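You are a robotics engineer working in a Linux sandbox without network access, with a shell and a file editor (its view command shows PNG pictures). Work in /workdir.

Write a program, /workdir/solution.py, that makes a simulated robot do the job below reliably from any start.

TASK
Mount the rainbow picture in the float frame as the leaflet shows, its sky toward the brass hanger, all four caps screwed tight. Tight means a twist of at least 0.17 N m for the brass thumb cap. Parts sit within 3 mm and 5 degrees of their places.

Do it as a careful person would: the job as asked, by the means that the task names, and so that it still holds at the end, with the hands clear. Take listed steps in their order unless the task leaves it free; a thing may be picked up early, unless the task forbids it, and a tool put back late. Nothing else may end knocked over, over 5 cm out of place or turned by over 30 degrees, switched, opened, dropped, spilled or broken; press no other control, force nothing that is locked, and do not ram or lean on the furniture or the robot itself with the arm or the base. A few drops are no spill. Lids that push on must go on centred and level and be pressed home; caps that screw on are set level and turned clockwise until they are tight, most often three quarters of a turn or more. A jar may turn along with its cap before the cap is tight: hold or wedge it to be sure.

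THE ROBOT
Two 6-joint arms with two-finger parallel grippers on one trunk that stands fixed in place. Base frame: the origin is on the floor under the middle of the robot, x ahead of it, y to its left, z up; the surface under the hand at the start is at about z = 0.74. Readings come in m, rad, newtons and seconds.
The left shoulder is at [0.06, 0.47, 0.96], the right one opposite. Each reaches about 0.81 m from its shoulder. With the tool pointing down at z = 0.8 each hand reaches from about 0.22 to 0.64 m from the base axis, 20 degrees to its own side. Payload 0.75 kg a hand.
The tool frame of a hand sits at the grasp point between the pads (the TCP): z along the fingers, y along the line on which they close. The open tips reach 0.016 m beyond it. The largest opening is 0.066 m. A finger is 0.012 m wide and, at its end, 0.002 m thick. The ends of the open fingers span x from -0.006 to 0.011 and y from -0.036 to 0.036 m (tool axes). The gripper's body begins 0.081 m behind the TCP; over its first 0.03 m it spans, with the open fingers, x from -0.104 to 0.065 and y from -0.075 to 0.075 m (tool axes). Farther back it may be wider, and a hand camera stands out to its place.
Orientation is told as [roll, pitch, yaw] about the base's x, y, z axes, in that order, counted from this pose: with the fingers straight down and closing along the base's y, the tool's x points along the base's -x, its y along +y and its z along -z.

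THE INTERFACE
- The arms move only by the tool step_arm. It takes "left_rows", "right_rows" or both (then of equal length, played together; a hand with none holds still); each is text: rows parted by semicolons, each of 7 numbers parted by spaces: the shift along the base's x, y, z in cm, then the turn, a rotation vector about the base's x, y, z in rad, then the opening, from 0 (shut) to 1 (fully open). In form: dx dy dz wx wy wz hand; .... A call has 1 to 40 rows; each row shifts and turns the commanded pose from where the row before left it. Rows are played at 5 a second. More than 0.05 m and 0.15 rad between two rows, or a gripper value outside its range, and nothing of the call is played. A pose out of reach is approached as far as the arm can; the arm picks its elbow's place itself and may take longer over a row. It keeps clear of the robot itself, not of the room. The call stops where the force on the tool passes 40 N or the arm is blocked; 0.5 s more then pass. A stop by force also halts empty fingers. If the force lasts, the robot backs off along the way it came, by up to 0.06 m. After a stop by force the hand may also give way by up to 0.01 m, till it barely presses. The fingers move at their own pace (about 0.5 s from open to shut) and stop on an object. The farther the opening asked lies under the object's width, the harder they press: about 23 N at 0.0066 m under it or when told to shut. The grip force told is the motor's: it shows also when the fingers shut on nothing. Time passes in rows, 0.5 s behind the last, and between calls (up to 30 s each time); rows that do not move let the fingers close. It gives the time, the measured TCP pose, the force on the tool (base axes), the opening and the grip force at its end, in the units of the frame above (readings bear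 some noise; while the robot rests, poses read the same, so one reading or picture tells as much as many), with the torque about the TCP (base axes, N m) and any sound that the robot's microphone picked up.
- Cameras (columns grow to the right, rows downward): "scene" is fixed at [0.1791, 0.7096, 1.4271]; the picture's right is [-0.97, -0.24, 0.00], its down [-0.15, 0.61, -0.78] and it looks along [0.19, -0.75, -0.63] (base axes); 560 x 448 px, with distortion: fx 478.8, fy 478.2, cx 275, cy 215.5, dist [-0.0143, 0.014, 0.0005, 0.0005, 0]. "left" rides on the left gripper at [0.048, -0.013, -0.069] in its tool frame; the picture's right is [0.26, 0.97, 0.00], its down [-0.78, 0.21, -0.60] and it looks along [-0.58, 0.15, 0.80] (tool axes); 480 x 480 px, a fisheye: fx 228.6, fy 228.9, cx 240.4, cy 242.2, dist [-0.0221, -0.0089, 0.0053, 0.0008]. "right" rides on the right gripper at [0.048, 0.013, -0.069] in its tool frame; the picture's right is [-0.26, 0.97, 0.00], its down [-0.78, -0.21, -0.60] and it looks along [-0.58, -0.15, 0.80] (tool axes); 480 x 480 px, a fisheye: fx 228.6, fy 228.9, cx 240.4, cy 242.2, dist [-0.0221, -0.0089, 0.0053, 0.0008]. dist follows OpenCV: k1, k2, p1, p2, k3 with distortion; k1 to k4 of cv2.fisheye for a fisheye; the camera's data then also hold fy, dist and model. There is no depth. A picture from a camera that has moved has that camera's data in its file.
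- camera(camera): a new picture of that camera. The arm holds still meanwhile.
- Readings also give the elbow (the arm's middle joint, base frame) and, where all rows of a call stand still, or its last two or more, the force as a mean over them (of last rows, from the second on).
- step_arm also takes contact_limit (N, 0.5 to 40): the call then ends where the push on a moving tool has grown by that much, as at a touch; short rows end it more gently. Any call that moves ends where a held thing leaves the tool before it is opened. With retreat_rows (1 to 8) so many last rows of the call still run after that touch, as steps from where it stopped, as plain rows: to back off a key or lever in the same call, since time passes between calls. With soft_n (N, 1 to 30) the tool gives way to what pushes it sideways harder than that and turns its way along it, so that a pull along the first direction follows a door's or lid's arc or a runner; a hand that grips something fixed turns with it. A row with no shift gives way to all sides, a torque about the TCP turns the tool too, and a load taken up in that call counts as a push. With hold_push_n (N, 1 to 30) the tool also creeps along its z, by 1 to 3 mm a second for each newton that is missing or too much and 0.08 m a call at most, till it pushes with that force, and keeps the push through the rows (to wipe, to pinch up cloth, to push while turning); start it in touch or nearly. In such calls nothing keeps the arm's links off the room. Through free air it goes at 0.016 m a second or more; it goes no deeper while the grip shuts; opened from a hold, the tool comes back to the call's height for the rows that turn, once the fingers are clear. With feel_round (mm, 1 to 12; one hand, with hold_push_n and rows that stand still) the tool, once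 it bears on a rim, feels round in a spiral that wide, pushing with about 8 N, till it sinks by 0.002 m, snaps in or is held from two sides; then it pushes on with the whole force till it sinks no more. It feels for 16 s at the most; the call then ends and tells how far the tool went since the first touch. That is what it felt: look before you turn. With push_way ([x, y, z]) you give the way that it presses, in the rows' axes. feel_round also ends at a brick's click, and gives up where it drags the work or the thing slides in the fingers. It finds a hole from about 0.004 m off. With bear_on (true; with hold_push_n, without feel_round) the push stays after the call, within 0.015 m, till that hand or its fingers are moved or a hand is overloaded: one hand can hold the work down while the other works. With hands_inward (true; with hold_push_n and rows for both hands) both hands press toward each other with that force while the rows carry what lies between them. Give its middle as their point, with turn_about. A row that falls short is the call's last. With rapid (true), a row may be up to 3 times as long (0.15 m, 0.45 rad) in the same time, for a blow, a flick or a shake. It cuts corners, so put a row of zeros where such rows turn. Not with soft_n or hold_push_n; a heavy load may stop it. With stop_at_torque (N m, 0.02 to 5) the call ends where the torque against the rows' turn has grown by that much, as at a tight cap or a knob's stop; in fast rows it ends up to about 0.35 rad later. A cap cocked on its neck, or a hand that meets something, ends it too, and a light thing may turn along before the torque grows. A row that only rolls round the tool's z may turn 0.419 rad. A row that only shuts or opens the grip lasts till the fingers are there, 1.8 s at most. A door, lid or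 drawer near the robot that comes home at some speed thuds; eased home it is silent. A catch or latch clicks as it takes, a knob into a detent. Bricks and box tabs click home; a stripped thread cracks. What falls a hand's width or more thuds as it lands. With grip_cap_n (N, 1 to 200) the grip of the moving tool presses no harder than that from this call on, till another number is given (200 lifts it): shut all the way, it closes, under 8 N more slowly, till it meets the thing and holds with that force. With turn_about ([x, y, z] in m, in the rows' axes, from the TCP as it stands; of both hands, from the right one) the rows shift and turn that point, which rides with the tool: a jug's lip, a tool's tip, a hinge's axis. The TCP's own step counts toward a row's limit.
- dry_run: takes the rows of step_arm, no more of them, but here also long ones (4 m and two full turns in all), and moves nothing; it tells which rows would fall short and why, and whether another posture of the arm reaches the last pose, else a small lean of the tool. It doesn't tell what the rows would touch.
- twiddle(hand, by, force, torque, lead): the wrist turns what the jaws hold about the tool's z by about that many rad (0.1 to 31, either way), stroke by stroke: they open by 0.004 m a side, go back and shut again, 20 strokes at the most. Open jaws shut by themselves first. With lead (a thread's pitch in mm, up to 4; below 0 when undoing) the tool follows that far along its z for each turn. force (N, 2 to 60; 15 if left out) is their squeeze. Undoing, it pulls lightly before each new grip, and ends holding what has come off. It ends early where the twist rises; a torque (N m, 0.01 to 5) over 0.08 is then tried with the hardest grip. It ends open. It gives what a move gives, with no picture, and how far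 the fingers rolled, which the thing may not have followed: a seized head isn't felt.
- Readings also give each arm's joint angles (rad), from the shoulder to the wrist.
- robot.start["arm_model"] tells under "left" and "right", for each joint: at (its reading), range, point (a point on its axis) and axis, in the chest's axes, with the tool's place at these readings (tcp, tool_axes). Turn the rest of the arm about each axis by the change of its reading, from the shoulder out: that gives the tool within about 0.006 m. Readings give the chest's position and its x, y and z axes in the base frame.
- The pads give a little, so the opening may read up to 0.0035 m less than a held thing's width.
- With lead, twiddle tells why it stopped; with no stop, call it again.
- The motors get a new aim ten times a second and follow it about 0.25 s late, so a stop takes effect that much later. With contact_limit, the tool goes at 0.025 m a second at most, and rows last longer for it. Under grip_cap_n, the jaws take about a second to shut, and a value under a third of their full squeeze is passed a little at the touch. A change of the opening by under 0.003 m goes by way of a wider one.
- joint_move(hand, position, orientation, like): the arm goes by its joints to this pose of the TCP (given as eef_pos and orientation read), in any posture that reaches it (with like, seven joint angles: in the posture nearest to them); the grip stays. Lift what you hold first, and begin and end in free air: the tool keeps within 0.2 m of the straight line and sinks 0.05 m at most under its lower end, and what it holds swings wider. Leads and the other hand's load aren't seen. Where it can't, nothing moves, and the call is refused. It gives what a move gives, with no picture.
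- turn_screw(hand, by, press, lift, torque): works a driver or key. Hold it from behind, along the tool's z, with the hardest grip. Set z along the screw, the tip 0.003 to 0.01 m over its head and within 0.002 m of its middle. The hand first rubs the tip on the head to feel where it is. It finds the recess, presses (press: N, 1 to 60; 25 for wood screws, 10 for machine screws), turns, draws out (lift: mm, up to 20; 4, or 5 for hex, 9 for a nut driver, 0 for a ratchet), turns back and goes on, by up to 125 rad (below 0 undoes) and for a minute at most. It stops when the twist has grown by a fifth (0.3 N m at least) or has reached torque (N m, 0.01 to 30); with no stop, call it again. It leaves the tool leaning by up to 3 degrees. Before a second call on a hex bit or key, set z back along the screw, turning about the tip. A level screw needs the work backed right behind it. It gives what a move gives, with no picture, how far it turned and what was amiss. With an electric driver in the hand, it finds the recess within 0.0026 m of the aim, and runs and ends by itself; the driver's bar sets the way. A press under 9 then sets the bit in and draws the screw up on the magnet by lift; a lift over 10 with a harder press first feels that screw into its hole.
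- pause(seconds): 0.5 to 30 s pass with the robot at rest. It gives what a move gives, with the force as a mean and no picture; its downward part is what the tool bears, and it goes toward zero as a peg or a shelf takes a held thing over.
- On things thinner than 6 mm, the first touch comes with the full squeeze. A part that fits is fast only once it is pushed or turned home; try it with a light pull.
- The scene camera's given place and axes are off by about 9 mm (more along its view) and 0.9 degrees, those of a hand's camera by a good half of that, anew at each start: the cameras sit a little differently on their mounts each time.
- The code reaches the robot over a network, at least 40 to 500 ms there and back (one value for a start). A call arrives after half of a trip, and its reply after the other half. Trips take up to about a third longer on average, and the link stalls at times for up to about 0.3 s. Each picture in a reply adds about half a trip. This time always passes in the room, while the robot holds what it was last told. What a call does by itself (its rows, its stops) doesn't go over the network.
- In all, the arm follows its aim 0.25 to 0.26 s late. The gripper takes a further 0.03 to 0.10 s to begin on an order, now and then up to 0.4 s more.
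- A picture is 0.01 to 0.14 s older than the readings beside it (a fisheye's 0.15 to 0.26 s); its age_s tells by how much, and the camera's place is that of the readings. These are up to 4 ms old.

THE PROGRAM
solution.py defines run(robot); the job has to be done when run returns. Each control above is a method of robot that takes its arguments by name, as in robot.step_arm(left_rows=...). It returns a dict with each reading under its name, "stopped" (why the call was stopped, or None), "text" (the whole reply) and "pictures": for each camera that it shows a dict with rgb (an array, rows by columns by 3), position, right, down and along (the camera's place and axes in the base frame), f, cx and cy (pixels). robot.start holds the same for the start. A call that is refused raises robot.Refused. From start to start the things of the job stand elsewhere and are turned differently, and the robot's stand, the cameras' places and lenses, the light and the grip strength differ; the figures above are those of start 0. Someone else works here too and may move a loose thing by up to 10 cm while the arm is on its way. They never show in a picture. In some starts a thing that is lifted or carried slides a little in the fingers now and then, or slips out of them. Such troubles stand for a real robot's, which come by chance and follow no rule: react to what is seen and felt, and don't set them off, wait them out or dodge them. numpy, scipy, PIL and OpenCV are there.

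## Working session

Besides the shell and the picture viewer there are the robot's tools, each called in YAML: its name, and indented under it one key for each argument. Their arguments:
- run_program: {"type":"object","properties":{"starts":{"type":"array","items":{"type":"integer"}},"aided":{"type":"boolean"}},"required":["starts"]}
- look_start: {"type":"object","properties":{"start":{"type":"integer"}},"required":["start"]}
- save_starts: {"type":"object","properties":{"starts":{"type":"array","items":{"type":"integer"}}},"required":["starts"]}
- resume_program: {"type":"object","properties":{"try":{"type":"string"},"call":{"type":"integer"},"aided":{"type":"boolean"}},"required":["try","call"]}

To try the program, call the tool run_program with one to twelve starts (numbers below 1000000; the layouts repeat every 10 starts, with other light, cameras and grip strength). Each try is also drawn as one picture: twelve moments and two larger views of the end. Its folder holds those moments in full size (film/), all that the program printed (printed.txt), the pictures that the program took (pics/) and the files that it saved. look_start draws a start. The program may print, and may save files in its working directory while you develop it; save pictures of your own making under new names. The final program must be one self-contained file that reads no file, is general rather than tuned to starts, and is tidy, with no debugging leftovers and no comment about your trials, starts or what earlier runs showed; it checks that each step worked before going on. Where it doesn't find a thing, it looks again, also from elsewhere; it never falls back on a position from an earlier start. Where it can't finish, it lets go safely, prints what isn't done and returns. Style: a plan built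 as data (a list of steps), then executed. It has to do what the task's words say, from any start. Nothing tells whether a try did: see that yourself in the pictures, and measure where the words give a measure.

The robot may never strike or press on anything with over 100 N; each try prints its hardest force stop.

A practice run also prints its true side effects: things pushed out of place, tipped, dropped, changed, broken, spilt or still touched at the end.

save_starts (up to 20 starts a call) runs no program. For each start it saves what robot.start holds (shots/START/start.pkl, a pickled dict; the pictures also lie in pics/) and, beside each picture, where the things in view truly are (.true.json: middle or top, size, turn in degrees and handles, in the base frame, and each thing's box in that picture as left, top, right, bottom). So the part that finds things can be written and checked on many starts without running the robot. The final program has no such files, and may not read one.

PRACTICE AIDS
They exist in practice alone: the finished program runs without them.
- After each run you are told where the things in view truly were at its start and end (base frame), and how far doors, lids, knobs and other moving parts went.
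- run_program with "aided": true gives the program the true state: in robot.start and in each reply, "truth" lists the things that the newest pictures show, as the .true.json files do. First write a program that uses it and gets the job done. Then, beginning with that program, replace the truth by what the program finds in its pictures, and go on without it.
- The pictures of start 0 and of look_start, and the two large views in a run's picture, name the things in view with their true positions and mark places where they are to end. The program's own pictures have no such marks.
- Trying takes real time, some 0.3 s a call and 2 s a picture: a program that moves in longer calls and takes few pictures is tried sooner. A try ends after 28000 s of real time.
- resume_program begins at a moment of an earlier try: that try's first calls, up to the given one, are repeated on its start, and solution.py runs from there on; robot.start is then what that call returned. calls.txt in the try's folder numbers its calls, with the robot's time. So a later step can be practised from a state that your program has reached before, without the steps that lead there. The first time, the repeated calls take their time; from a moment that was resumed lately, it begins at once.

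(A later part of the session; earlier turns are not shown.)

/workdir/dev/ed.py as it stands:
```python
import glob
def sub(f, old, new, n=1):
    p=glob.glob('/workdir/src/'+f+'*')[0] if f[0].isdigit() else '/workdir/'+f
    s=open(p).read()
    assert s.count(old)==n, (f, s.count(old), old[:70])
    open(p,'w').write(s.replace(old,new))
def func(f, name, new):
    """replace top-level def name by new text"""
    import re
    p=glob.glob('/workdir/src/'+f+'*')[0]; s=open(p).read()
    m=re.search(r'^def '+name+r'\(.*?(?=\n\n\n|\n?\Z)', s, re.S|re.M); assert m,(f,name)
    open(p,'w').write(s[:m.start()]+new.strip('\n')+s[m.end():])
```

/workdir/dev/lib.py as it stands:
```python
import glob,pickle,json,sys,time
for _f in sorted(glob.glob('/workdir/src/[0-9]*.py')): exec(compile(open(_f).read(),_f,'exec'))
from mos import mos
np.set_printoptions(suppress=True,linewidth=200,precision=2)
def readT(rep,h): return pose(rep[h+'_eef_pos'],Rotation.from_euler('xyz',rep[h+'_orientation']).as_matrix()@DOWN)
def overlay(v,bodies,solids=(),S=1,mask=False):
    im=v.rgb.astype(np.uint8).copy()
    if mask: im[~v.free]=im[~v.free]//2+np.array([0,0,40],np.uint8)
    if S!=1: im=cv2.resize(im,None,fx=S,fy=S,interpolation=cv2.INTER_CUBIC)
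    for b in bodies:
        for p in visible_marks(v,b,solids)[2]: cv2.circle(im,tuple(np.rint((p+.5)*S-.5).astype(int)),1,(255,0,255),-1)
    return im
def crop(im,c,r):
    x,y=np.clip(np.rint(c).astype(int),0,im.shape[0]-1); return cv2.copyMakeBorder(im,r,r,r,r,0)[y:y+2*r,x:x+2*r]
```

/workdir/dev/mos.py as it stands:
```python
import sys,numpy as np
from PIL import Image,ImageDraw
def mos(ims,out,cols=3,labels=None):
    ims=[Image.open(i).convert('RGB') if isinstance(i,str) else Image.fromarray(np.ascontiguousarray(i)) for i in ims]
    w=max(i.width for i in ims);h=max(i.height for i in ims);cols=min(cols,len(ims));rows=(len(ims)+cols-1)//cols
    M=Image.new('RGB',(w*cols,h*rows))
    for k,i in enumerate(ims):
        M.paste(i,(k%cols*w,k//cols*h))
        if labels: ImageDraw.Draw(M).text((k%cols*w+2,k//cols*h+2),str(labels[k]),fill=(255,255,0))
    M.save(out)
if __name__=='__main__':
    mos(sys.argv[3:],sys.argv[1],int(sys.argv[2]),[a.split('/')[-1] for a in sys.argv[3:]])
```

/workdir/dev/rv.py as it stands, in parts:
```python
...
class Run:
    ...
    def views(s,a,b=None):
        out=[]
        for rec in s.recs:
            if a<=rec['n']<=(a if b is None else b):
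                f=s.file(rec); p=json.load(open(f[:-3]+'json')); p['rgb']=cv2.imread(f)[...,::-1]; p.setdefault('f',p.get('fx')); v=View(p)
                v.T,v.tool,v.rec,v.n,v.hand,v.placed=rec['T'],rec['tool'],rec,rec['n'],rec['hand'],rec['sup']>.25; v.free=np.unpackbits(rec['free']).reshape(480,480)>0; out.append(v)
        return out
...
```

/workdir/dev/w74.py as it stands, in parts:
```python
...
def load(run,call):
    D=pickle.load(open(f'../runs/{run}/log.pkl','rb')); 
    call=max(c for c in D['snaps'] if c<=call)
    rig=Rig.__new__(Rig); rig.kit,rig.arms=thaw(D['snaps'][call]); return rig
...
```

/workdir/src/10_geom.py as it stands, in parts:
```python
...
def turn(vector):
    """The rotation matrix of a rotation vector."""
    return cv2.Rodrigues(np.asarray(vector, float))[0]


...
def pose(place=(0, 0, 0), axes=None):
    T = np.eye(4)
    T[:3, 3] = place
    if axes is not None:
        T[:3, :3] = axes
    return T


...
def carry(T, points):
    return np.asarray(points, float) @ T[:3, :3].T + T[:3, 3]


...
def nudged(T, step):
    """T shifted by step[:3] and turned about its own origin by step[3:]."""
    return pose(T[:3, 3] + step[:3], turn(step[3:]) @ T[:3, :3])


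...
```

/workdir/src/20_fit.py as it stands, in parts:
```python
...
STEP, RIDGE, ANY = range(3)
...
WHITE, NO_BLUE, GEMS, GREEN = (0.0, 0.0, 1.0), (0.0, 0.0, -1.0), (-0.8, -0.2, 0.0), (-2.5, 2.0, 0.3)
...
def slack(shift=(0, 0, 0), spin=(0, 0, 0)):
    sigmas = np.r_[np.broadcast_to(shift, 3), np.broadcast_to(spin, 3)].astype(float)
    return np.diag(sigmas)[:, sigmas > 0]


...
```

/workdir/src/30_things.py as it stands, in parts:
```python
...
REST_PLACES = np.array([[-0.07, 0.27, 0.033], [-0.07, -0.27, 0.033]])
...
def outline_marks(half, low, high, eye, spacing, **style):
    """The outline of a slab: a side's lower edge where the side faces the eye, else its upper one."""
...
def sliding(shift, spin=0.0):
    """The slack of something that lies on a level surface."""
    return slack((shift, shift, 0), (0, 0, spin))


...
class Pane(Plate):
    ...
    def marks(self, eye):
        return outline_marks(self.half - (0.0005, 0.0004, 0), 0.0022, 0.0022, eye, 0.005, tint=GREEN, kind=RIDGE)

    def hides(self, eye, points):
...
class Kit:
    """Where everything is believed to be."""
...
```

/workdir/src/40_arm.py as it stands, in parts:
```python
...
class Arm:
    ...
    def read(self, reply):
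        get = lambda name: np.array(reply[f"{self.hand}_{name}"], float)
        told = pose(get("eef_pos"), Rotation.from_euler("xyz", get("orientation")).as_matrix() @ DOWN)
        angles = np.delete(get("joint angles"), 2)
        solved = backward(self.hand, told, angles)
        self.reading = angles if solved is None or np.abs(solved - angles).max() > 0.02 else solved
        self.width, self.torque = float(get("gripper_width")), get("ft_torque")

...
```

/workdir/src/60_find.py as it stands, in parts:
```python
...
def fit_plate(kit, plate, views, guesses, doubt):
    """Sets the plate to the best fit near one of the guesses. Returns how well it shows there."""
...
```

```bash
cd /workdir/dev && cat > p5.py <<'EOF'
from ed import *
sub('30','''        return outline_marks(self.half - (0.0005, 0.0004, 0), 0.0022, 0.0022, eye, 0.005, tint=GREEN, kind=RIDGE)
''','''        """The green rim: a line from afar, a band with an outer and an inner edge from near by."""
        if np.linalg.norm(eye) > 0.165:
            return outline_marks(self.half - (0.0005, 0.0004, 0), 0.0022, 0.0022, eye, 0.005, tint=GREEN, kind=RIDGE)
        outer = outline_marks(self.half, self.low, self.high, eye, 0.007, tint=GREEN)
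        inner = outline_marks(self.half - (0.0011, 0.0011, 0), self.high, self.low, eye, 0.007, tint=np.negative(GREEN))
        return np.vstack([outer, inner])
''')
EOF
cat > hk8.py <<'EOF'
from hk6 import *
new=m0; old=lambda self,eye:outline_marks(self.half - (0.0005, 0.0004, 0), 0.0022, 0.0022, eye, 0.005, tint=GREEN, kind=RIDGE)
for nm,m in (('old',old),('new',new)):
    Pane.marks=m; rng=np.random.default_rng(0); E=[]
    for run in data:
        for view,v in run[:2]:
            p=Pane(pose(v[2:5]*1e-3-.002*Z,turn(np.radians(v[5:8])))); B=view.rec['back']; dd=slack((.005,.005,.003),(.02,.015,.04)); d=np.linalg.norm(view.place-p.place)
            s=fit_plate(Kit(),p,[view],[nudged(p.T,dd@rng.normal(size=6))],dd)
            E.append(np.r_[(carry(p.T,Z*.002)*1e3-v[8:11])-np.r_[B[:2,3]*1e3-v[13:15],0],s,d])
    print(nm,len(E),np.mean(E,0),np.std(E,0),np.abs(E).max(0),np.min(E,0))
    E=[]
    for d in sorted(glob.glob('../runs/015_start6*')):
        r=Run(d[8:]); L=open(d+'/out.txt').read().split('\n'); n1=int([l for l in L if ' lifted' in l][1].split()[0])
        for rec in r.recs:
            if rec['n']<n1 and np.linalg.norm(rec['T'][:3,3]-REST_PLACES[1])<.165:
                view=r.views(rec['n'])[0]; p=Pane(pose()); s=fit_plate(Kit(),p,[view],[pose(REST_PLACES[1])],sliding(.003,.02)); E.append(np.r_[(p.place-REST_PLACES[1])*1e3,s])
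    print(' rests',len(E),np.mean(E,0),np.std(E,0),np.abs(E).max(0),np.min(E,0))
EOF
python p5.py; OMP_NUM_THREADS=1 python hk8.py
```

```text
old 60 [-0.38  0.01 -1.08  0.67  0.15] [2.72 2.22 1.71 0.05 0.01] [19.01 14.91 11.85  0.73  0.16] [ -2.59  -7.64 -11.85   0.4    0.14]
 rests 40 [-0.08 -0.18  0.    0.42] [0.42 0.29 0.   0.32] [1.59 0.86 0.   0.78] [-1.59 -0.86  0.    0.  ]
new 60 [-0.43 -0.01 -0.52  0.75  0.15] [0.54 0.46 0.48 0.03 0.01] [1.64 1.23 1.52 0.8  0.16] [-1.64 -0.86 -1.52  0.69  0.14]
 rests 40 [-0.1  -0.21  0.    0.43] [0.45 0.39 0.   0.31] [1.57 0.88 0.   0.79] [-1.57 -0.86  0.    0.  ]
```

```bash
cd /workdir && sed -i 's/np.linalg.norm(eye) > 0.165/np.linalg.norm(eye) > 0.175/' src/30_things.py; awk '/== screw on the top left/{p=1} /  screwing/{p=0} p' runs/016_start72/out.txt | grep -v -E "refit pick|weak view" | cut -c1-150 | head -60
```

```text
275  == screw on the top left cap t=556 [0.1 0.0] 0.04 T(-0 0 34 y-90 t0)
275  pick capL-98(122 -415 12)0.63 right cost 4.33 lean -45
283   caught 22.60 [-0.1 -0.0 -0.1]
284  !! step_arm stopped in row 8 (right hand): the held thing left the tool; the commanded pose is now the measured one {'stopped in row 8 (right han
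284  TROUBLE the right arm was held up or lost its load
284  LOST capL-104(122 -417 12)0.63 slipped out of the hand 0.00 T(49 -421 7 y-41 t180)
297   hollow 1 [9.6 13.6 19.0]
297  inspect cap(48 -421 8)0.72 -> capU(48 -422 8)0.59 T(49 -421 7 y-41 t180)
297  parts cap(138 -207 16)0.73 cap(-142 -124 16)0.72 cap(24 -435 8)0.72 capU(48 -422 8)0.59
297  TROUBLE a cap slipped out of the hand
298  pick capU(48 -422 8)0.59 right cost 7.67 lean 135
305   caught 22.00 [-0.7 0.0 -0.7]
306  !! step_arm stopped in row 9 (right hand): the held thing left the tool; the commanded pose is now the measured one {'stopped in row 9 (right han
306  TROUBLE the right arm was held up or lost its load
306  LOST capU(49 -421 8)0.59 slipped out of the hand 0.10 T(12 -413 7 y-160 t180)
319   hollow 1 [10.2 12.7 18.9]
319  inspect cap(11 -413 8)0.69 -> capU(11 -415 8)0.54 T(12 -413 7 y-160 t180)
319  parts cap(138 -207 16)0.73 cap(-142 -124 16)0.72 cap(24 -435 8)0.72 capU(11 -415 8)0.54
319  TROUBLE a cap slipped out of the hand
320  pick capU(11 -415 8)0.54 right cost 7.65 lean 135
320   way [-10.0 0.0 10.0]
330   caught 22.40 [-0.1 0.0 0.5]
332   load bring 0.36 0.51 [0.0 0.0 0.0 0.0] at [-133.3 55.1 44.1] T(-133 58 44 y1 t86) sup 0.49
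334   load steer 0.51 0.61 [0.1 0.2 -0.2 1.5] at [-138.1 59.5 25.4] T(-136 62 26 y3 t77) sup 0.56
338   refit release 0.34 [-132.7 62.0 20.9] T(-132 65 21 y2 t85) sup 0.73
342   refit shows_at 0.32 [-137.0 62.6 20.9] T(-132 65 21 y2 t85) sup 0.76
342  LOST capL88(-137 63 21)0.54 did not stay where it was put 65.80 T(-132 65 21 y2 t85)
356   hollow 1 [-0.6]
356  inspect capL90(-132 65 21)0.75 -> capL91(-132 65 21)0.67 T(-132 65 21 y2 t85)
356  parts cap(138 -207 16)0.73 cap(-142 -124 16)0.72 cap(24 -435 8)0.72 capL91(-132 65 21)0.67
356  TROUBLE a cap did not stay where it was put
359  pick capL91(-132 65 21)0.67 left cost 1.13 lean -39
366   caught 22.80 [-0.5 0.0 -0.2]
368   load bring 0.79 0.79 [0.0 -0.2 -0.1 4.0] at [62.1 86.5 84.7] T(61 85 84 y-176 t3) sup 0.80
370   load steer 0.79 0.78 [0.0 -0.2 -0.1 4.3] at [59.5 84.6 70.9] T(59 83 71 y-176 t3) sup 0.81
372   load steer 0.79 0.77 [0.0 -0.2 -0.2 3.2] at [60.1 85.0 70.8] T(59 84 71 y-176 t3) sup 0.80
374   load slip_on 0.66 0.69 [-0.0 -0.2 -0.3 0.0] at [60.9 86.4 60.7] T(60 85 60 y-176 t0) sup 0.80
374  slip_on True
377   refit release 0.79 [60.9 86.0 60.4] T(60 85 60 y-176 t0) sup 0.83
```

```bash
cd /workdir/dev && cat > tz.py <<'EOF'
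from lib import *
for d in sorted(glob.glob('../runs/01[56]_*')):
    L=pickle.load(open(d+'/log.pkl','rb'))['log']; show=False
    for l in open(d+'/out.txt'):
        w=l.split()
        if len(w)<2: continue
        if w[1]=='screwing': hand,lean=w[2],float(w[3]); show=lean>=.5; line=f'{d[8:11]} {d[17:]} {hand[0]} {lean}'
        if show and w[1] in('air','twist'):
            n=int(w[0]); P=[x.split('/') for x in w[2:] if x.count('/')==2]; M=np.array([L[i][2][hand+'_ft_torque'] for i in range(n-len(P)+1,n+1)])*100; t=np.array([float(p[1]) for p in P])
            if w[1]=='air': a,t0=M[:,2].mean(),t.mean(); line+=f' air{M[:,2].round().astype(int)}'
            else: line+=' %s:%d/%d'%(P[-1][0],t.max()-t0,M[:,2].max()-a)
        if show and w[1]=='tight': print(line)
EOF
python tz.py
```

```text
015 61 r 0.5 air[9 6 9] 22:25/29 22:35/38 23:27/28
015 64 r 0.65 air[9 8 7] 13:20/22 25:9/15 32:14/20 31:9/16 32:8/17 35:13/23 35:13/18 35:14/18 43:14/27 44:10/20
015 65 l 0.5 air[4 5 9] 12:20/22 13:13/17 15:33/36 16:19/21
015 68 l 0.65 air[7 5 7] 16:21/24 20:23/29 20:21/25
015 78 l 0.65 air[ 5 10  8] 11:14/20 16:17/17 16:8/12 16:11/18 17:17/20 17:22/24
016 64 r 0.65 air[6 5 5] 13:18/21 36:6/11 38:19/26 55:28/28
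016 71 r 0.5 air[7 9 8] 14:22/25 16:32/37 17:28/31
016 74 r 0.65 air[7 7 4] 22:14/21 22:15/19 22:17/24 32:19/25 41:12/17 49:19/22 55:29/27
016 88 l 0.65 air[6 4 8] 11:15/22 14:12/22 18:14/20 18:8/12 19:16/21 19:18/22 19:6/13 19:13/15 20:6/18 20:9/13
```

```bash
cd /workdir && cat build.sh && wc -l src/* && cat src/75_plates*
```

```text
#!/bin/sh
cd /workdir; cat src/[0-9]*.py "$@" > solution.py
   14 src/00_head.py
  106 src/10_geom.py
  224 src/20_fit.py
  258 src/30_things.py
  186 src/40_arm.py
  207 src/50_rig.py
  127 src/60_find.py
  175 src/62_parts.py
  294 src/70_small.py
  242 src/75_plates.py
  115 src/80_screw.py
   51 src/90_plan.py
 1999 total


# ---------------------------------------------------------------- mounting the plates
# A plate is pinched at one edge. Its far holes go on first, over a finger of the other hand, which
# keeps it from wedging; then it is let down level.

PINCH_DEPTH, FORK_OPENING, REST_SPAN = 0.022, 0.031, 0.146
CARRY_TILT, HOOK_TILT = 0.21, 0.245


def edge_of(T, arm):
    """The middle of a plate's lower edge on this arm's side, with x pointing into the plate."""
    inward = Y * SIDE[arm.hand]
    return T @ pose(-inward * PLATE_HALF, turn(Z * bearing(inward)))


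def fork(arm, T, inset, rise, pitch, opening, depth=0.0):
    """A tool pose and an opening: the lower pad reaches by depth past a point near the edge of a plate at T."""
    along, _, up = turn(Y * pitch).T
    across = Y * SIDE[arm.hand]
    place = X * inset + Z * rise + along * (depth - TIP) + up * opening / 2 - across * 0.001
    return edge_of(T, arm) @ pose(place, np.column_stack([across, np.cross(along, across), along])), opening


def lifting_stages(arm, T):
    """Beside the plate's edge, round it, and up about the far rest till the jaws can shut."""
    inward = np.linspace((-0.008, -0.01, 0.7, FORK_OPENING, 0.0), (0.0, -0.003, 0.62, FORK_OPENING, PINCH_DEPTH), 6)
    upward = [(REST_SPAN * (1 - np.cos(angle)), REST_SPAN * np.sin(angle), pitch, opening, PINCH_DEPTH)
              for angle, pitch, opening in np.linspace((0.0, 0.62, FORK_OPENING), (0.175, 0.38, 0.012), 10)]
    return [fork(arm, T, *stage) for stage in (*inward, *upward)]


def carrying(arm, plate, inset, rise):
    """The pose of a hand that holds the plate over its rests."""
    return fork(arm, plate.laid, inset, rise, CARRY_TILT, PLATE_THICK, PINCH_DEPTH)[0]


def ledge(arm, back):
    return fork(arm, back.T, 0.01, 0.04, 0.6, FULL_WIDTH)


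def overlook(arm, back, plate):
    """A pose above and beside the plate's seat."""
    return fork(arm, back.T, -0.016, plate.seat + 0.08, 0.8, arm.opening)[0]


def parting_stages(arm, back, plate, opening):
    """Down to the plate's seat and out from under its edge."""
    rise = min(plate.seat + 0.0043, 0.036)
    return [fork(arm, back.T, inset, rise, 0.8, opening) for inset in (0.007, -0.006)]


def holder_of(rig, plate):
    return rig.arms[int(plate.place[1] < rig.kit.back.place[1])]


def in_the_way(rig, part, plates=None):
    """Whether a small part stands on a plate, or where a hand has to go to mount it."""
    for plate in plates or rig.kit.plates:
        stages = lifting_stages(holder_of(rig, plate), plate.T)[::5]
        stages += [parting_stages(arm, rig.kit.back, plate, FULL_WIDTH)[-1] for arm in rig.arms]
        if plate.spans(part.place) or min(part.distance(carry(T, hand_points(w))).min() for T, w in stages) < 0.007:
            return True
    return False


def cut_off(rig, part, kind):
    """Whether the frame, with this kind of plate on it and slid a little, would keep the hands from the part."""
    easiest_way = lambda: min((way.cost for way in ways_to_take(rig, part)), default=np.inf)
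    now, slid = easiest_way(), shifted(rig.kit.back.T, 0.006 * unit((part.place - rig.kit.back.place) * (1, 1, 0)))
    rig.kit.reserved = [Back(slid), *(kind(shifted(slid, Z * z)) for z in np.arange(BACK_TOP, kind.stack, 0.008))]
    later = easiest_way()
    rig.kit.reserved = []
    return later > np.clip(DETOUR_COST, now + 0.05, now + 1)


def make_room(rig, kind):
    take_stock(rig, kind)
    for part in list(rig.kit.parts):
        if in_the_way(rig, part, [rig.kit.known[kind]]) or cut_off(rig, part, kind):
            put_aside(rig, part)


def lopsidedness(kit, views, thing, corner, tint):
    """How much more of the tint a strip across the thing's +x end has than one across its other end."""
    strip = np.linspace(corner, np.multiply(corner, (1, -1, 1)), 15)
    ends = [colours_at(kit, views, carry(thing.T, strip * (end, 1, 1))) @ tint for end in (1, -1)]
    return np.median(ends[0]) - np.median(ends[1]) if min(map(len, ends)) else 0.0


def check_sky(rig):
    """Makes sure that the picture's blue end and the frame's brass end point the same way."""
    take_stock(rig, Panel)
    kit, panel = rig.kit, rig.kit.known[Panel]
    arm = holder_of(rig, panel)
    rig.clear_way(arm)
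    views = [rig.look_at(arm, thing.place, 0.2) for thing in (kit.back, panel)]
    sky = lopsidedness(kit, views, panel, (0.049, 0.06, PLATE_THICK), BLUE)
    brass = -lopsidedness(kit, views, kit.back, (0.084, 0.01, 0.024), BLUE)
    if sky * brass < -0.1:
        raise Trouble("the picture lies with its sky away from the hanger")


def close_in(rig, arm, goal):
    """Corrects an empty hand's pose, by its own pictures, till it is the one that goal() gives."""
    for _ in range(4):
        view = rig.look(arm)
        check_in_place(rig.kit, view.tool[:3, 3])
        if np.linalg.norm(gap(view.tool, goal())[:3]) < 0.002:
            break
        rig.descend(arm, goal())


def approach(rig, arm, goal, opening):
    """Takes an empty hand down to the pose that goal() gives."""
    rig.travel(arm, shifted(goal(), Z * 0.06), opening)
    for height in (0.025, 0.0):
        rig.look(arm)
        rig.descend(arm, shifted(goal(), Z * height))
    close_in(rig, arm, goal)


def gripping(arm):
    return abs(arm.width - PLATE_THICK) < 0.002


def lift_plate(rig, arm, plate):
    plate.play = 0.004
    approach(rig, arm, lambda: lifting_stages(arm, plate.T)[0][0], FORK_OPENING)
    plate.laid = plate.T
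    rig.follow(arm, lifting_stages(arm, plate.T))
    rig.grip(arm, 0.0)
    rig.kit.plates.remove(plate)
    arm.load, arm.hold = plate, inverse(fork(arm, pose(), 0.0, 0.0, 0.0, PLATE_THICK, PINCH_DEPTH - 0.003)[0])
    if not gripping(arm):
        raise Trouble(f"the {plate.name} was not caught")
    rig.move(arm, carrying(arm, plate, 0.02, 0.06), carrying(arm, plate, 0.03, 0.095))


def lay_back(rig, arm):
    """Returns the held plate to its rests; it has to be looked for anew."""
    plate, stages = arm.load, lifting_stages(arm, arm.load.laid)[::-1]
    if gripping(arm):
        rig.move(arm, shifted(arm.T, Z * 0.04), carrying(arm, plate, 0.02, 0.08))
        rig.move(arm, shifted(stages[0][0], Z * 0.02), pace=CREEP)
        rig.follow(arm, stages)
    plate.T, plate.play, plate.misses, arm.load = plate.laid, SHOVE, 1, None
    rig.kit.plates.append(plate)


def watch_plate(rig, holder, slip):
    """Finds the held plate in the other hand's picture; it may have slid in the jaws by about slip."""
    plate, tool = holder.load, holder.actual
    expected = tool @ holder.hold
    plate.T = expected
    view = rig.peek(rig.other(holder), [plate])
    doubt = np.kron(np.eye(2), expected[:3, :3]) @ slack((slip, slip, 0.002), (3 * slip + 0.008, 0.015, 8 * slip))
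    doubt[:3] += np.cross(doubt[3:].T, expected[:3, 3] - tool[:3, 3]).T
    if fit_plate(rig.kit, plate, [view], [expected], doubt) > 0.4:
        holder.hold = inverse(tool) @ plate.T
    elif slip < 0.01:
        watch_plate(rig, holder, 0.012)
    else:
        raise Trouble(f"the held {plate.name} was not seen")


def hook_on(rig, holder):
    """Sets the plate's far holes over their studs. Returns whether both have gone on."""
    plate, back = holder.load, rig.kit.back
    far = Y * SIDE[holder.hand] * STUDS[0, 1]
    holes = far + np.outer((1, -1), X * STUDS[0])
    misses = lambda: back.local(carry(plate.T, holes)) - holes - Z * STUD_TOP

    def at(height, tilt=CARRY_TILT):
        hinge = pose(far + Z * (STUD_TOP + height), turn(np.cross(Z, unit(far)) * tilt))
        return back.T @ hinge @ pose(-far) @ inverse(holder.hold)

    if gripping(holder):
        rig.move(holder, shifted(at(0.02), -0.3 * far), pace=0.02)
    for step, height in enumerate((0.008, 0.005, 0.005, 0.005, 0.005, None)):
        if not gripping(holder):
            raise Trouble(f"the {plate.name} slipped out of the hand")
        holder.settle(holder.reading)
        watch_plate(rig, holder, 0.002 if step else 0.005)
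        if height is None or step > 1 and np.abs(misses()[:, :2]).max() < 0.0012:
            break
        rig.descend(holder, at(height))
    rig.move(holder, at(-0.008, HOOK_TILT), pace=CREEP)
    watch_plate(rig, holder, 0.003)
    return misses()[:, 2].max() < -0.003


def let_down(rig, holder):
    """Opens the jaws and lowers the near edge on one finger. Takes it again if the near holes miss."""
    plate, back = holder.load, rig.kit.back
    rim = edge_of(plate.T, holder)[:3, 3]
    inset, _, rise = carry(inverse(edge_of(back.T, holder)), rim)
    depth = TIP - carry(inverse(holder.actual), rim)[2]
    stages = np.linspace((inset, rise, HOOK_TILT - 0.06, 0.008, depth), (0.0, 0.048, 0.6, FORK_OPENING, 0.013), 16)
    stages = [fork(holder, back.T, *stage) for stage in stages]
    rig.follow(holder, stages)
    plate.T = shifted(back.T, Z * 0.05)
    views = [rig.peek(arm, [plate]) for arm in rig.arms]
    fit_plate(rig.kit, plate, views, [plate.T], slack((0.0015, 0.0015, 0.004), (0.04, 0.02, 0.01)))
    if edge_of(plate.T, holder)[2, 3] < STUD_TOP - 0.003:
        return True
    rig.follow(holder, stages[::-1])
    rig.grip(holder, 0.0)
    return False


def mount_plate(rig, kind):
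    kit, plate = rig.kit, rig.kit.known[kind]
    holder = holder_of(rig, plate)
    helper = rig.other(holder)
    rig.clear_way(helper)
    approach(rig, helper, lambda: ledge(helper, kit.back)[0], FULL_WIDTH)
    lift_plate(rig, holder, plate)
    for _ in range(5):
        if hook_on(rig, holder) and let_down(rig, holder):
            break
        rig.move(holder, shifted(holder.T, Z * 0.022), pace=CREEP)
    else:
        raise Trouble(f"the {plate.name} would not go on the studs")
    holder.load = None
    for stage in range(2):
        rig.move_both(lambda arm: parting_stages(arm, kit.back, plate, arm.opening)[stage][0], CREEP)


def seat_plate(rig, kind):
    """Looks from both sides whether the plate lies in its place. If not, both its edges get a light push."""
    kit, plate = rig.kit, rig.kit.known[kind]
    rig.move_both(lambda arm: overlook(arm, kit.back, plate), SLOW)
    plate.T, kit.back.play = shifted(kit.back.T, Z * plate.seat), 0.003
    views = [rig.look(arm, [plate]) for arm in rig.arms]
    if fit_plate(kit, plate, views, [shifted(kit.back.T, Z * plate.seat)], sliding(0.001, 0.008)) < 0.4:
        for arm in rig.arms:
            push, _ = fork(arm, kit.back.T, 0.008, plate.seat + PLATE_THICK + 0.003, 0.8, arm.opening)
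            rig.move(arm, shifted(push, Z * 0.045))
            rig.move(arm, push, pace=CREEP, contact_limit=10.0)
        raise Trouble(f"the {plate.name} does not lie in its place")
    kit.back.mount(plate)
```

```bash
cd /workdir && cat src/00_head* src/50_rig*
```

```text
"""Mounts the rainbow picture in the float frame: picture, four spacers, pane, four caps.

The arms' readings are too rough for 1 mm fits, so every hand picture is placed by the edges of
the board and the frame, and every part is steered by what the pictures show.
"""
import collections
import contextlib
import functools
import itertools

import cv2
import numpy as np
from scipy import ndimage
from scipy.spatial.transform import Rotation


# ---------------------------------------------------------------- moving and looking

FAST, SLOW, CREEP = 0.036, 0.014, 0.005
ROW_TURN = 0.115
TRAVEL_HEIGHT, SHOVE = 0.095, 0.008
PARKED = np.array([0.3, -0.15, 1.95, 0.0, 1.35, 0.0])
CLEAR_SIGHT = unit(np.array([-0.2, 0.0, 1.0]))


class Trouble(Exception):
    """A step did not work out."""


def aim_axes(yaw, lean=0.0):
    """Tool axes: jaws level and across yaw; with lean above 0 the tips point along yaw, camera below."""
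    return turn(Z * yaw) @ turn(-Y * lean) @ DOWN


def aloft(T):
    """The tool pose, raised till the whole hand clears everything on the board."""
    return shifted(T, Z * max(0.0, TRAVEL_HEIGHT - carry(T, hand_points(FULL_WIDTH))[:, 2].min()))


def eased(length):
    """Shares of a way, one a row, for a way that takes this many rows at full pace."""
    full = int(np.ceil(length - 0.2))
    paces = np.array([1.0] if length < 0.5 else [0.6] + [1.0] * (full - 1) + [0.45, 0.15])
    return np.cumsum(paces) / paces.sum()


def paced(arm, path, pace):
    """A joint path from the arm's aim on, cut anew into rows of at most this pace."""
    path = np.vstack([arm.aim, *path])
    poses = [forward(arm.hand, q) for q in path]
    steps = np.array([gap(a, b) for a, b in zip(poses, poses[1:])])
    lengths = np.max([np.linalg.norm(steps[:, :3], axis=1) / pace, np.abs(np.diff(path, axis=0)).max(1) / 0.16,
                      np.linalg.norm(steps[:, 3:], axis=1) / min(ROW_TURN, pace * 8)], axis=0)
    ends = np.r_[0, np.cumsum(lengths + 1e-9)]
    return np.column_stack([np.interp(eased(ends[-1]) * ends[-1], ends, joint) for joint in path.T])


def straight(arm, goals, start=None):
    """The joint path that leads straight through these tool poses."""
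    path = [arm.aim if start is None else start]
    for here, goal in zip([arm.tool(path[0]), *goals], goals):
        step = gap(here, goal)
        count = 1 + int(max(np.linalg.norm(step[:3]) / 0.012, np.linalg.norm(step[3:]) / 0.08))
        for share in np.arange(1, count + 1) / count:
            path.append(arm.joints(nudged(here, step * share), path[-1]))
            if path[-1] is None:
                raise Trouble("a pose is out of reach")
    return path[1:]


class Rig:
    """The robot, and what it knows of the kit."""

    def __init__(self, robot):
        self.robot, self.kit, self.surveys = robot, Kit(), itertools.count()
        self.mishaps = (Trouble, ValueError, robot.Refused)
        self.arms = [Arm(hand) for hand in HANDS]
        self.note(robot.start)
        for arm in self.arms:
            arm.aim = arm.reading

    def other(self, arm):
        return self.arms[arm is self.arms[0]]

    def note(self, reply):
        for arm in self.arms:
            arm.read(reply)
        return reply

    def play(self, paths, openings=None, **options):
        """Plays joint paths together. Returns False where the robot stopped on the way."""
        count = max(map(len, paths.values()))
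        paths = {arm: np.pad(path, ((0, count - len(path)), (0, 0)), "edge") for arm, path in paths.items()}
        openings = {arm: np.broadcast_to(arm.opening if openings is None else openings, count) for arm in paths}
        for part in np.array_split(np.arange(count), -(-count // 40)):
            rows = {f"{arm.hand}_rows": arm.rows(path[part], openings[arm][part]) for arm, path in paths.items()}
            reply = self.note(self.robot.step_arm(**rows, **options))
            if reply["stopped"] or "out of reach" in reply["text"]:
                for arm in paths:
                    arm.aim, arm.drift = arm.reading, np.zeros(6)
                return False
        return True

    def move(self, arm, *goals, pace=SLOW, opening=None, **options):
        return self.play({arm: paced(arm, straight(arm, goals), pace)}, opening, **options)

    def move_both(self, goal, pace):
        """Moves each arm straight to the pose that goal(arm) gives."""
        return self.play({arm: paced(arm, straight(arm, [goal(arm)]), pace) for arm in self.arms})

    def follow(self, arm, stages):
        """Plays one row for each pair of a tool pose and an opening."""
        return self.play({arm: [straight(arm, [T])[-1] for T, _ in stages]}, [opening for _, opening in stages])

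    def descend(self, arm, goal, up=Z):
        """Goes to a pose nearby, always from above, so that the joints' friction acts alike each time."""
        over = shifted(goal, up * 0.008)
        last = [straight(arm, [shifted(goal, up * height)])[-1] for height in (0.004, 0.0012, 0.0)]
        return self.play({arm: np.vstack([paced(arm, straight(arm, [over]), SLOW), last])})

    def grip(self, arm, opening):
        return self.play({arm: [arm.aim]}, opening)

    def travel(self, arm, goal, opening=None):
        """Goes to a pose in free air: up, over everything on the board by the joints, and down."""
        if arm.load and opening is not None:
            raise Trouble(f"the {arm.hand} hand is not free")
        path = straight(arm, [aloft(arm.T)])
        end = arm.joints(aloft(goal))
        if end is None:
            raise Trouble("a pose is out of reach")
        over = [aloft(arm.tool(q)) for q in np.linspace(path[-1], end, 25)[1:]]
        path = paced(arm, path + straight(arm, [*over, goal], path[-1]), FAST)
        risen = np.maximum.accumulate([arm.tool(q)[2, 3] > TRAVEL_HEIGHT - 0.01 for q in path])
        if not self.play({arm: path}, None if opening is None else np.where(risen, opening, arm.opening)):
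            raise Trouble(f"the {arm.hand} arm was held up or lost its load")
        arm.settle(arm.reading)

    def park(self, arm):
        if np.abs(arm.aim - PARKED).max() > 0.1:
            self.travel(arm, arm.tool(PARKED))

    def clear_way(self, arm):
        self.park(self.other(arm))

    def nearest(self, point):
        return min(self.arms, key=lambda arm: np.linalg.norm(point - arm.root))

    def vantage(self, arm, point, distance, twist=0.0, lean=0.0, slant=0.0):
        """A pose for a picture of the point, leaning away from the shoulder as far as the reach needs."""
        radial = bearing(point - arm.root)
        for tilt in np.arange(lean, 1.4, 0.08):
            axes = turn(np.cross(heading(radial), Z) * tilt) @ aim_axes(radial + twist, slant)
            T = aloft(pose(point - axes @ (arm.mount()[:3, 3] + CLEAR_SIGHT * distance), axes))
            if arm.room(T) > 0.05 and trespass(carry(T, hand_points(FULL_WIDTH))).max() < 0.015:
                return T
        raise Trouble("a place cannot be looked at")

    def frame_view(self, arm, picture):
        """Gives a new picture its expected pose and masks the robot in it."""
        view = View(picture)
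        q = backward(arm.hand, view.T @ inverse(MOUNTS[arm.hand]), arm.reading)
        view.joints = arm.reading if q is None else q
        if not arm.mount_known:
            arm.calibrate_mount(view)
        view.T = arm.mount()
        for solid in finger_solids(arm.width):
            view.cover(solid, 3)
        view.free[int(view.project([-0.02, 0.0, -0.06])[1]):] = False
        view.T = arm.tool(view.joints) @ view.T
        for solid in self.other(arm).solids():
            view.cover(solid, 3)
        return view

    def locate(self, arm, view, screens=()):
        """Places the view by the kit's edges; what lies loose on the board may have slid a little."""
        expected, slopes, doubt = arm.predict(view.joints)
        view.slack = np.linalg.cholesky(doubt)
        loose = {thing: thing.T for thing in self.kit.loose()}
        while True:
            view.T = expected
            for thing, T in loose.items():
                thing.T, thing.slack = T, sliding(thing.play, 5 * thing.play)
            rough = np.sqrt(doubt.diagonal()[3:].max()) > 0.008 or max(thing.play for thing in loose) > 0.002
            search = ((40, 12, 5, 3), 300) if rough else ((12, 5, 3), 30)
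            fit = Fit([view], self.kit.landmarks(), [*self.kit.screens(), *screens], *search)
            faint = [thing for thing in loose if fit.tally(thing)[1] > 50 and fit.support(thing) < 0.4]
            if all(thing.play >= SHOVE for thing in faint):
                break
            for thing in faint:
                thing.play = SHOVE
        view.placed = fit.support(view) > 0.25
        if view.placed:
            arm.learn(slopes, doubt, gap(expected, view.T), fit.spread(view))
        else:
            view.T = expected
        for thing, T in loose.items():
            if view.placed and fit.support(thing) > (0.4 if thing.play < SHOVE else 0.45):
                thing.play, thing.misses = np.hypot(Slab.play, np.sqrt(fit.spread(thing)[:3, :3].max())), 0
            else:
                thing.T, thing.misses = T, thing.misses + (thing in faint and fit.support(thing) < 0.22)
        for mover in (view, *loose):
            mover.slack = slack()
        view.tool = view.T @ inverse(arm.mount())
        return view

    def peek(self, arm, screens=()):
        """A new, placed picture from this hand."""
        picture = self.robot.camera(camera=arm.hand)["pictures"][arm.hand]
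        return self.locate(arm, self.frame_view(arm, picture), screens)

    def look(self, arm, screens=()):
        """The same for a hand in free air, which learns from it where it has come to rest."""
        view = self.peek(arm, screens)
        seen = arm.joints(view.tool, arm.reading)
        arm.settle(arm.reading if seen is None else seen)
        return view

    def look_at(self, arm, point, distance, *posture):
        self.travel(arm, self.vantage(arm, point, distance, *posture), FULL_WIDTH)
        return self.look(arm)
```

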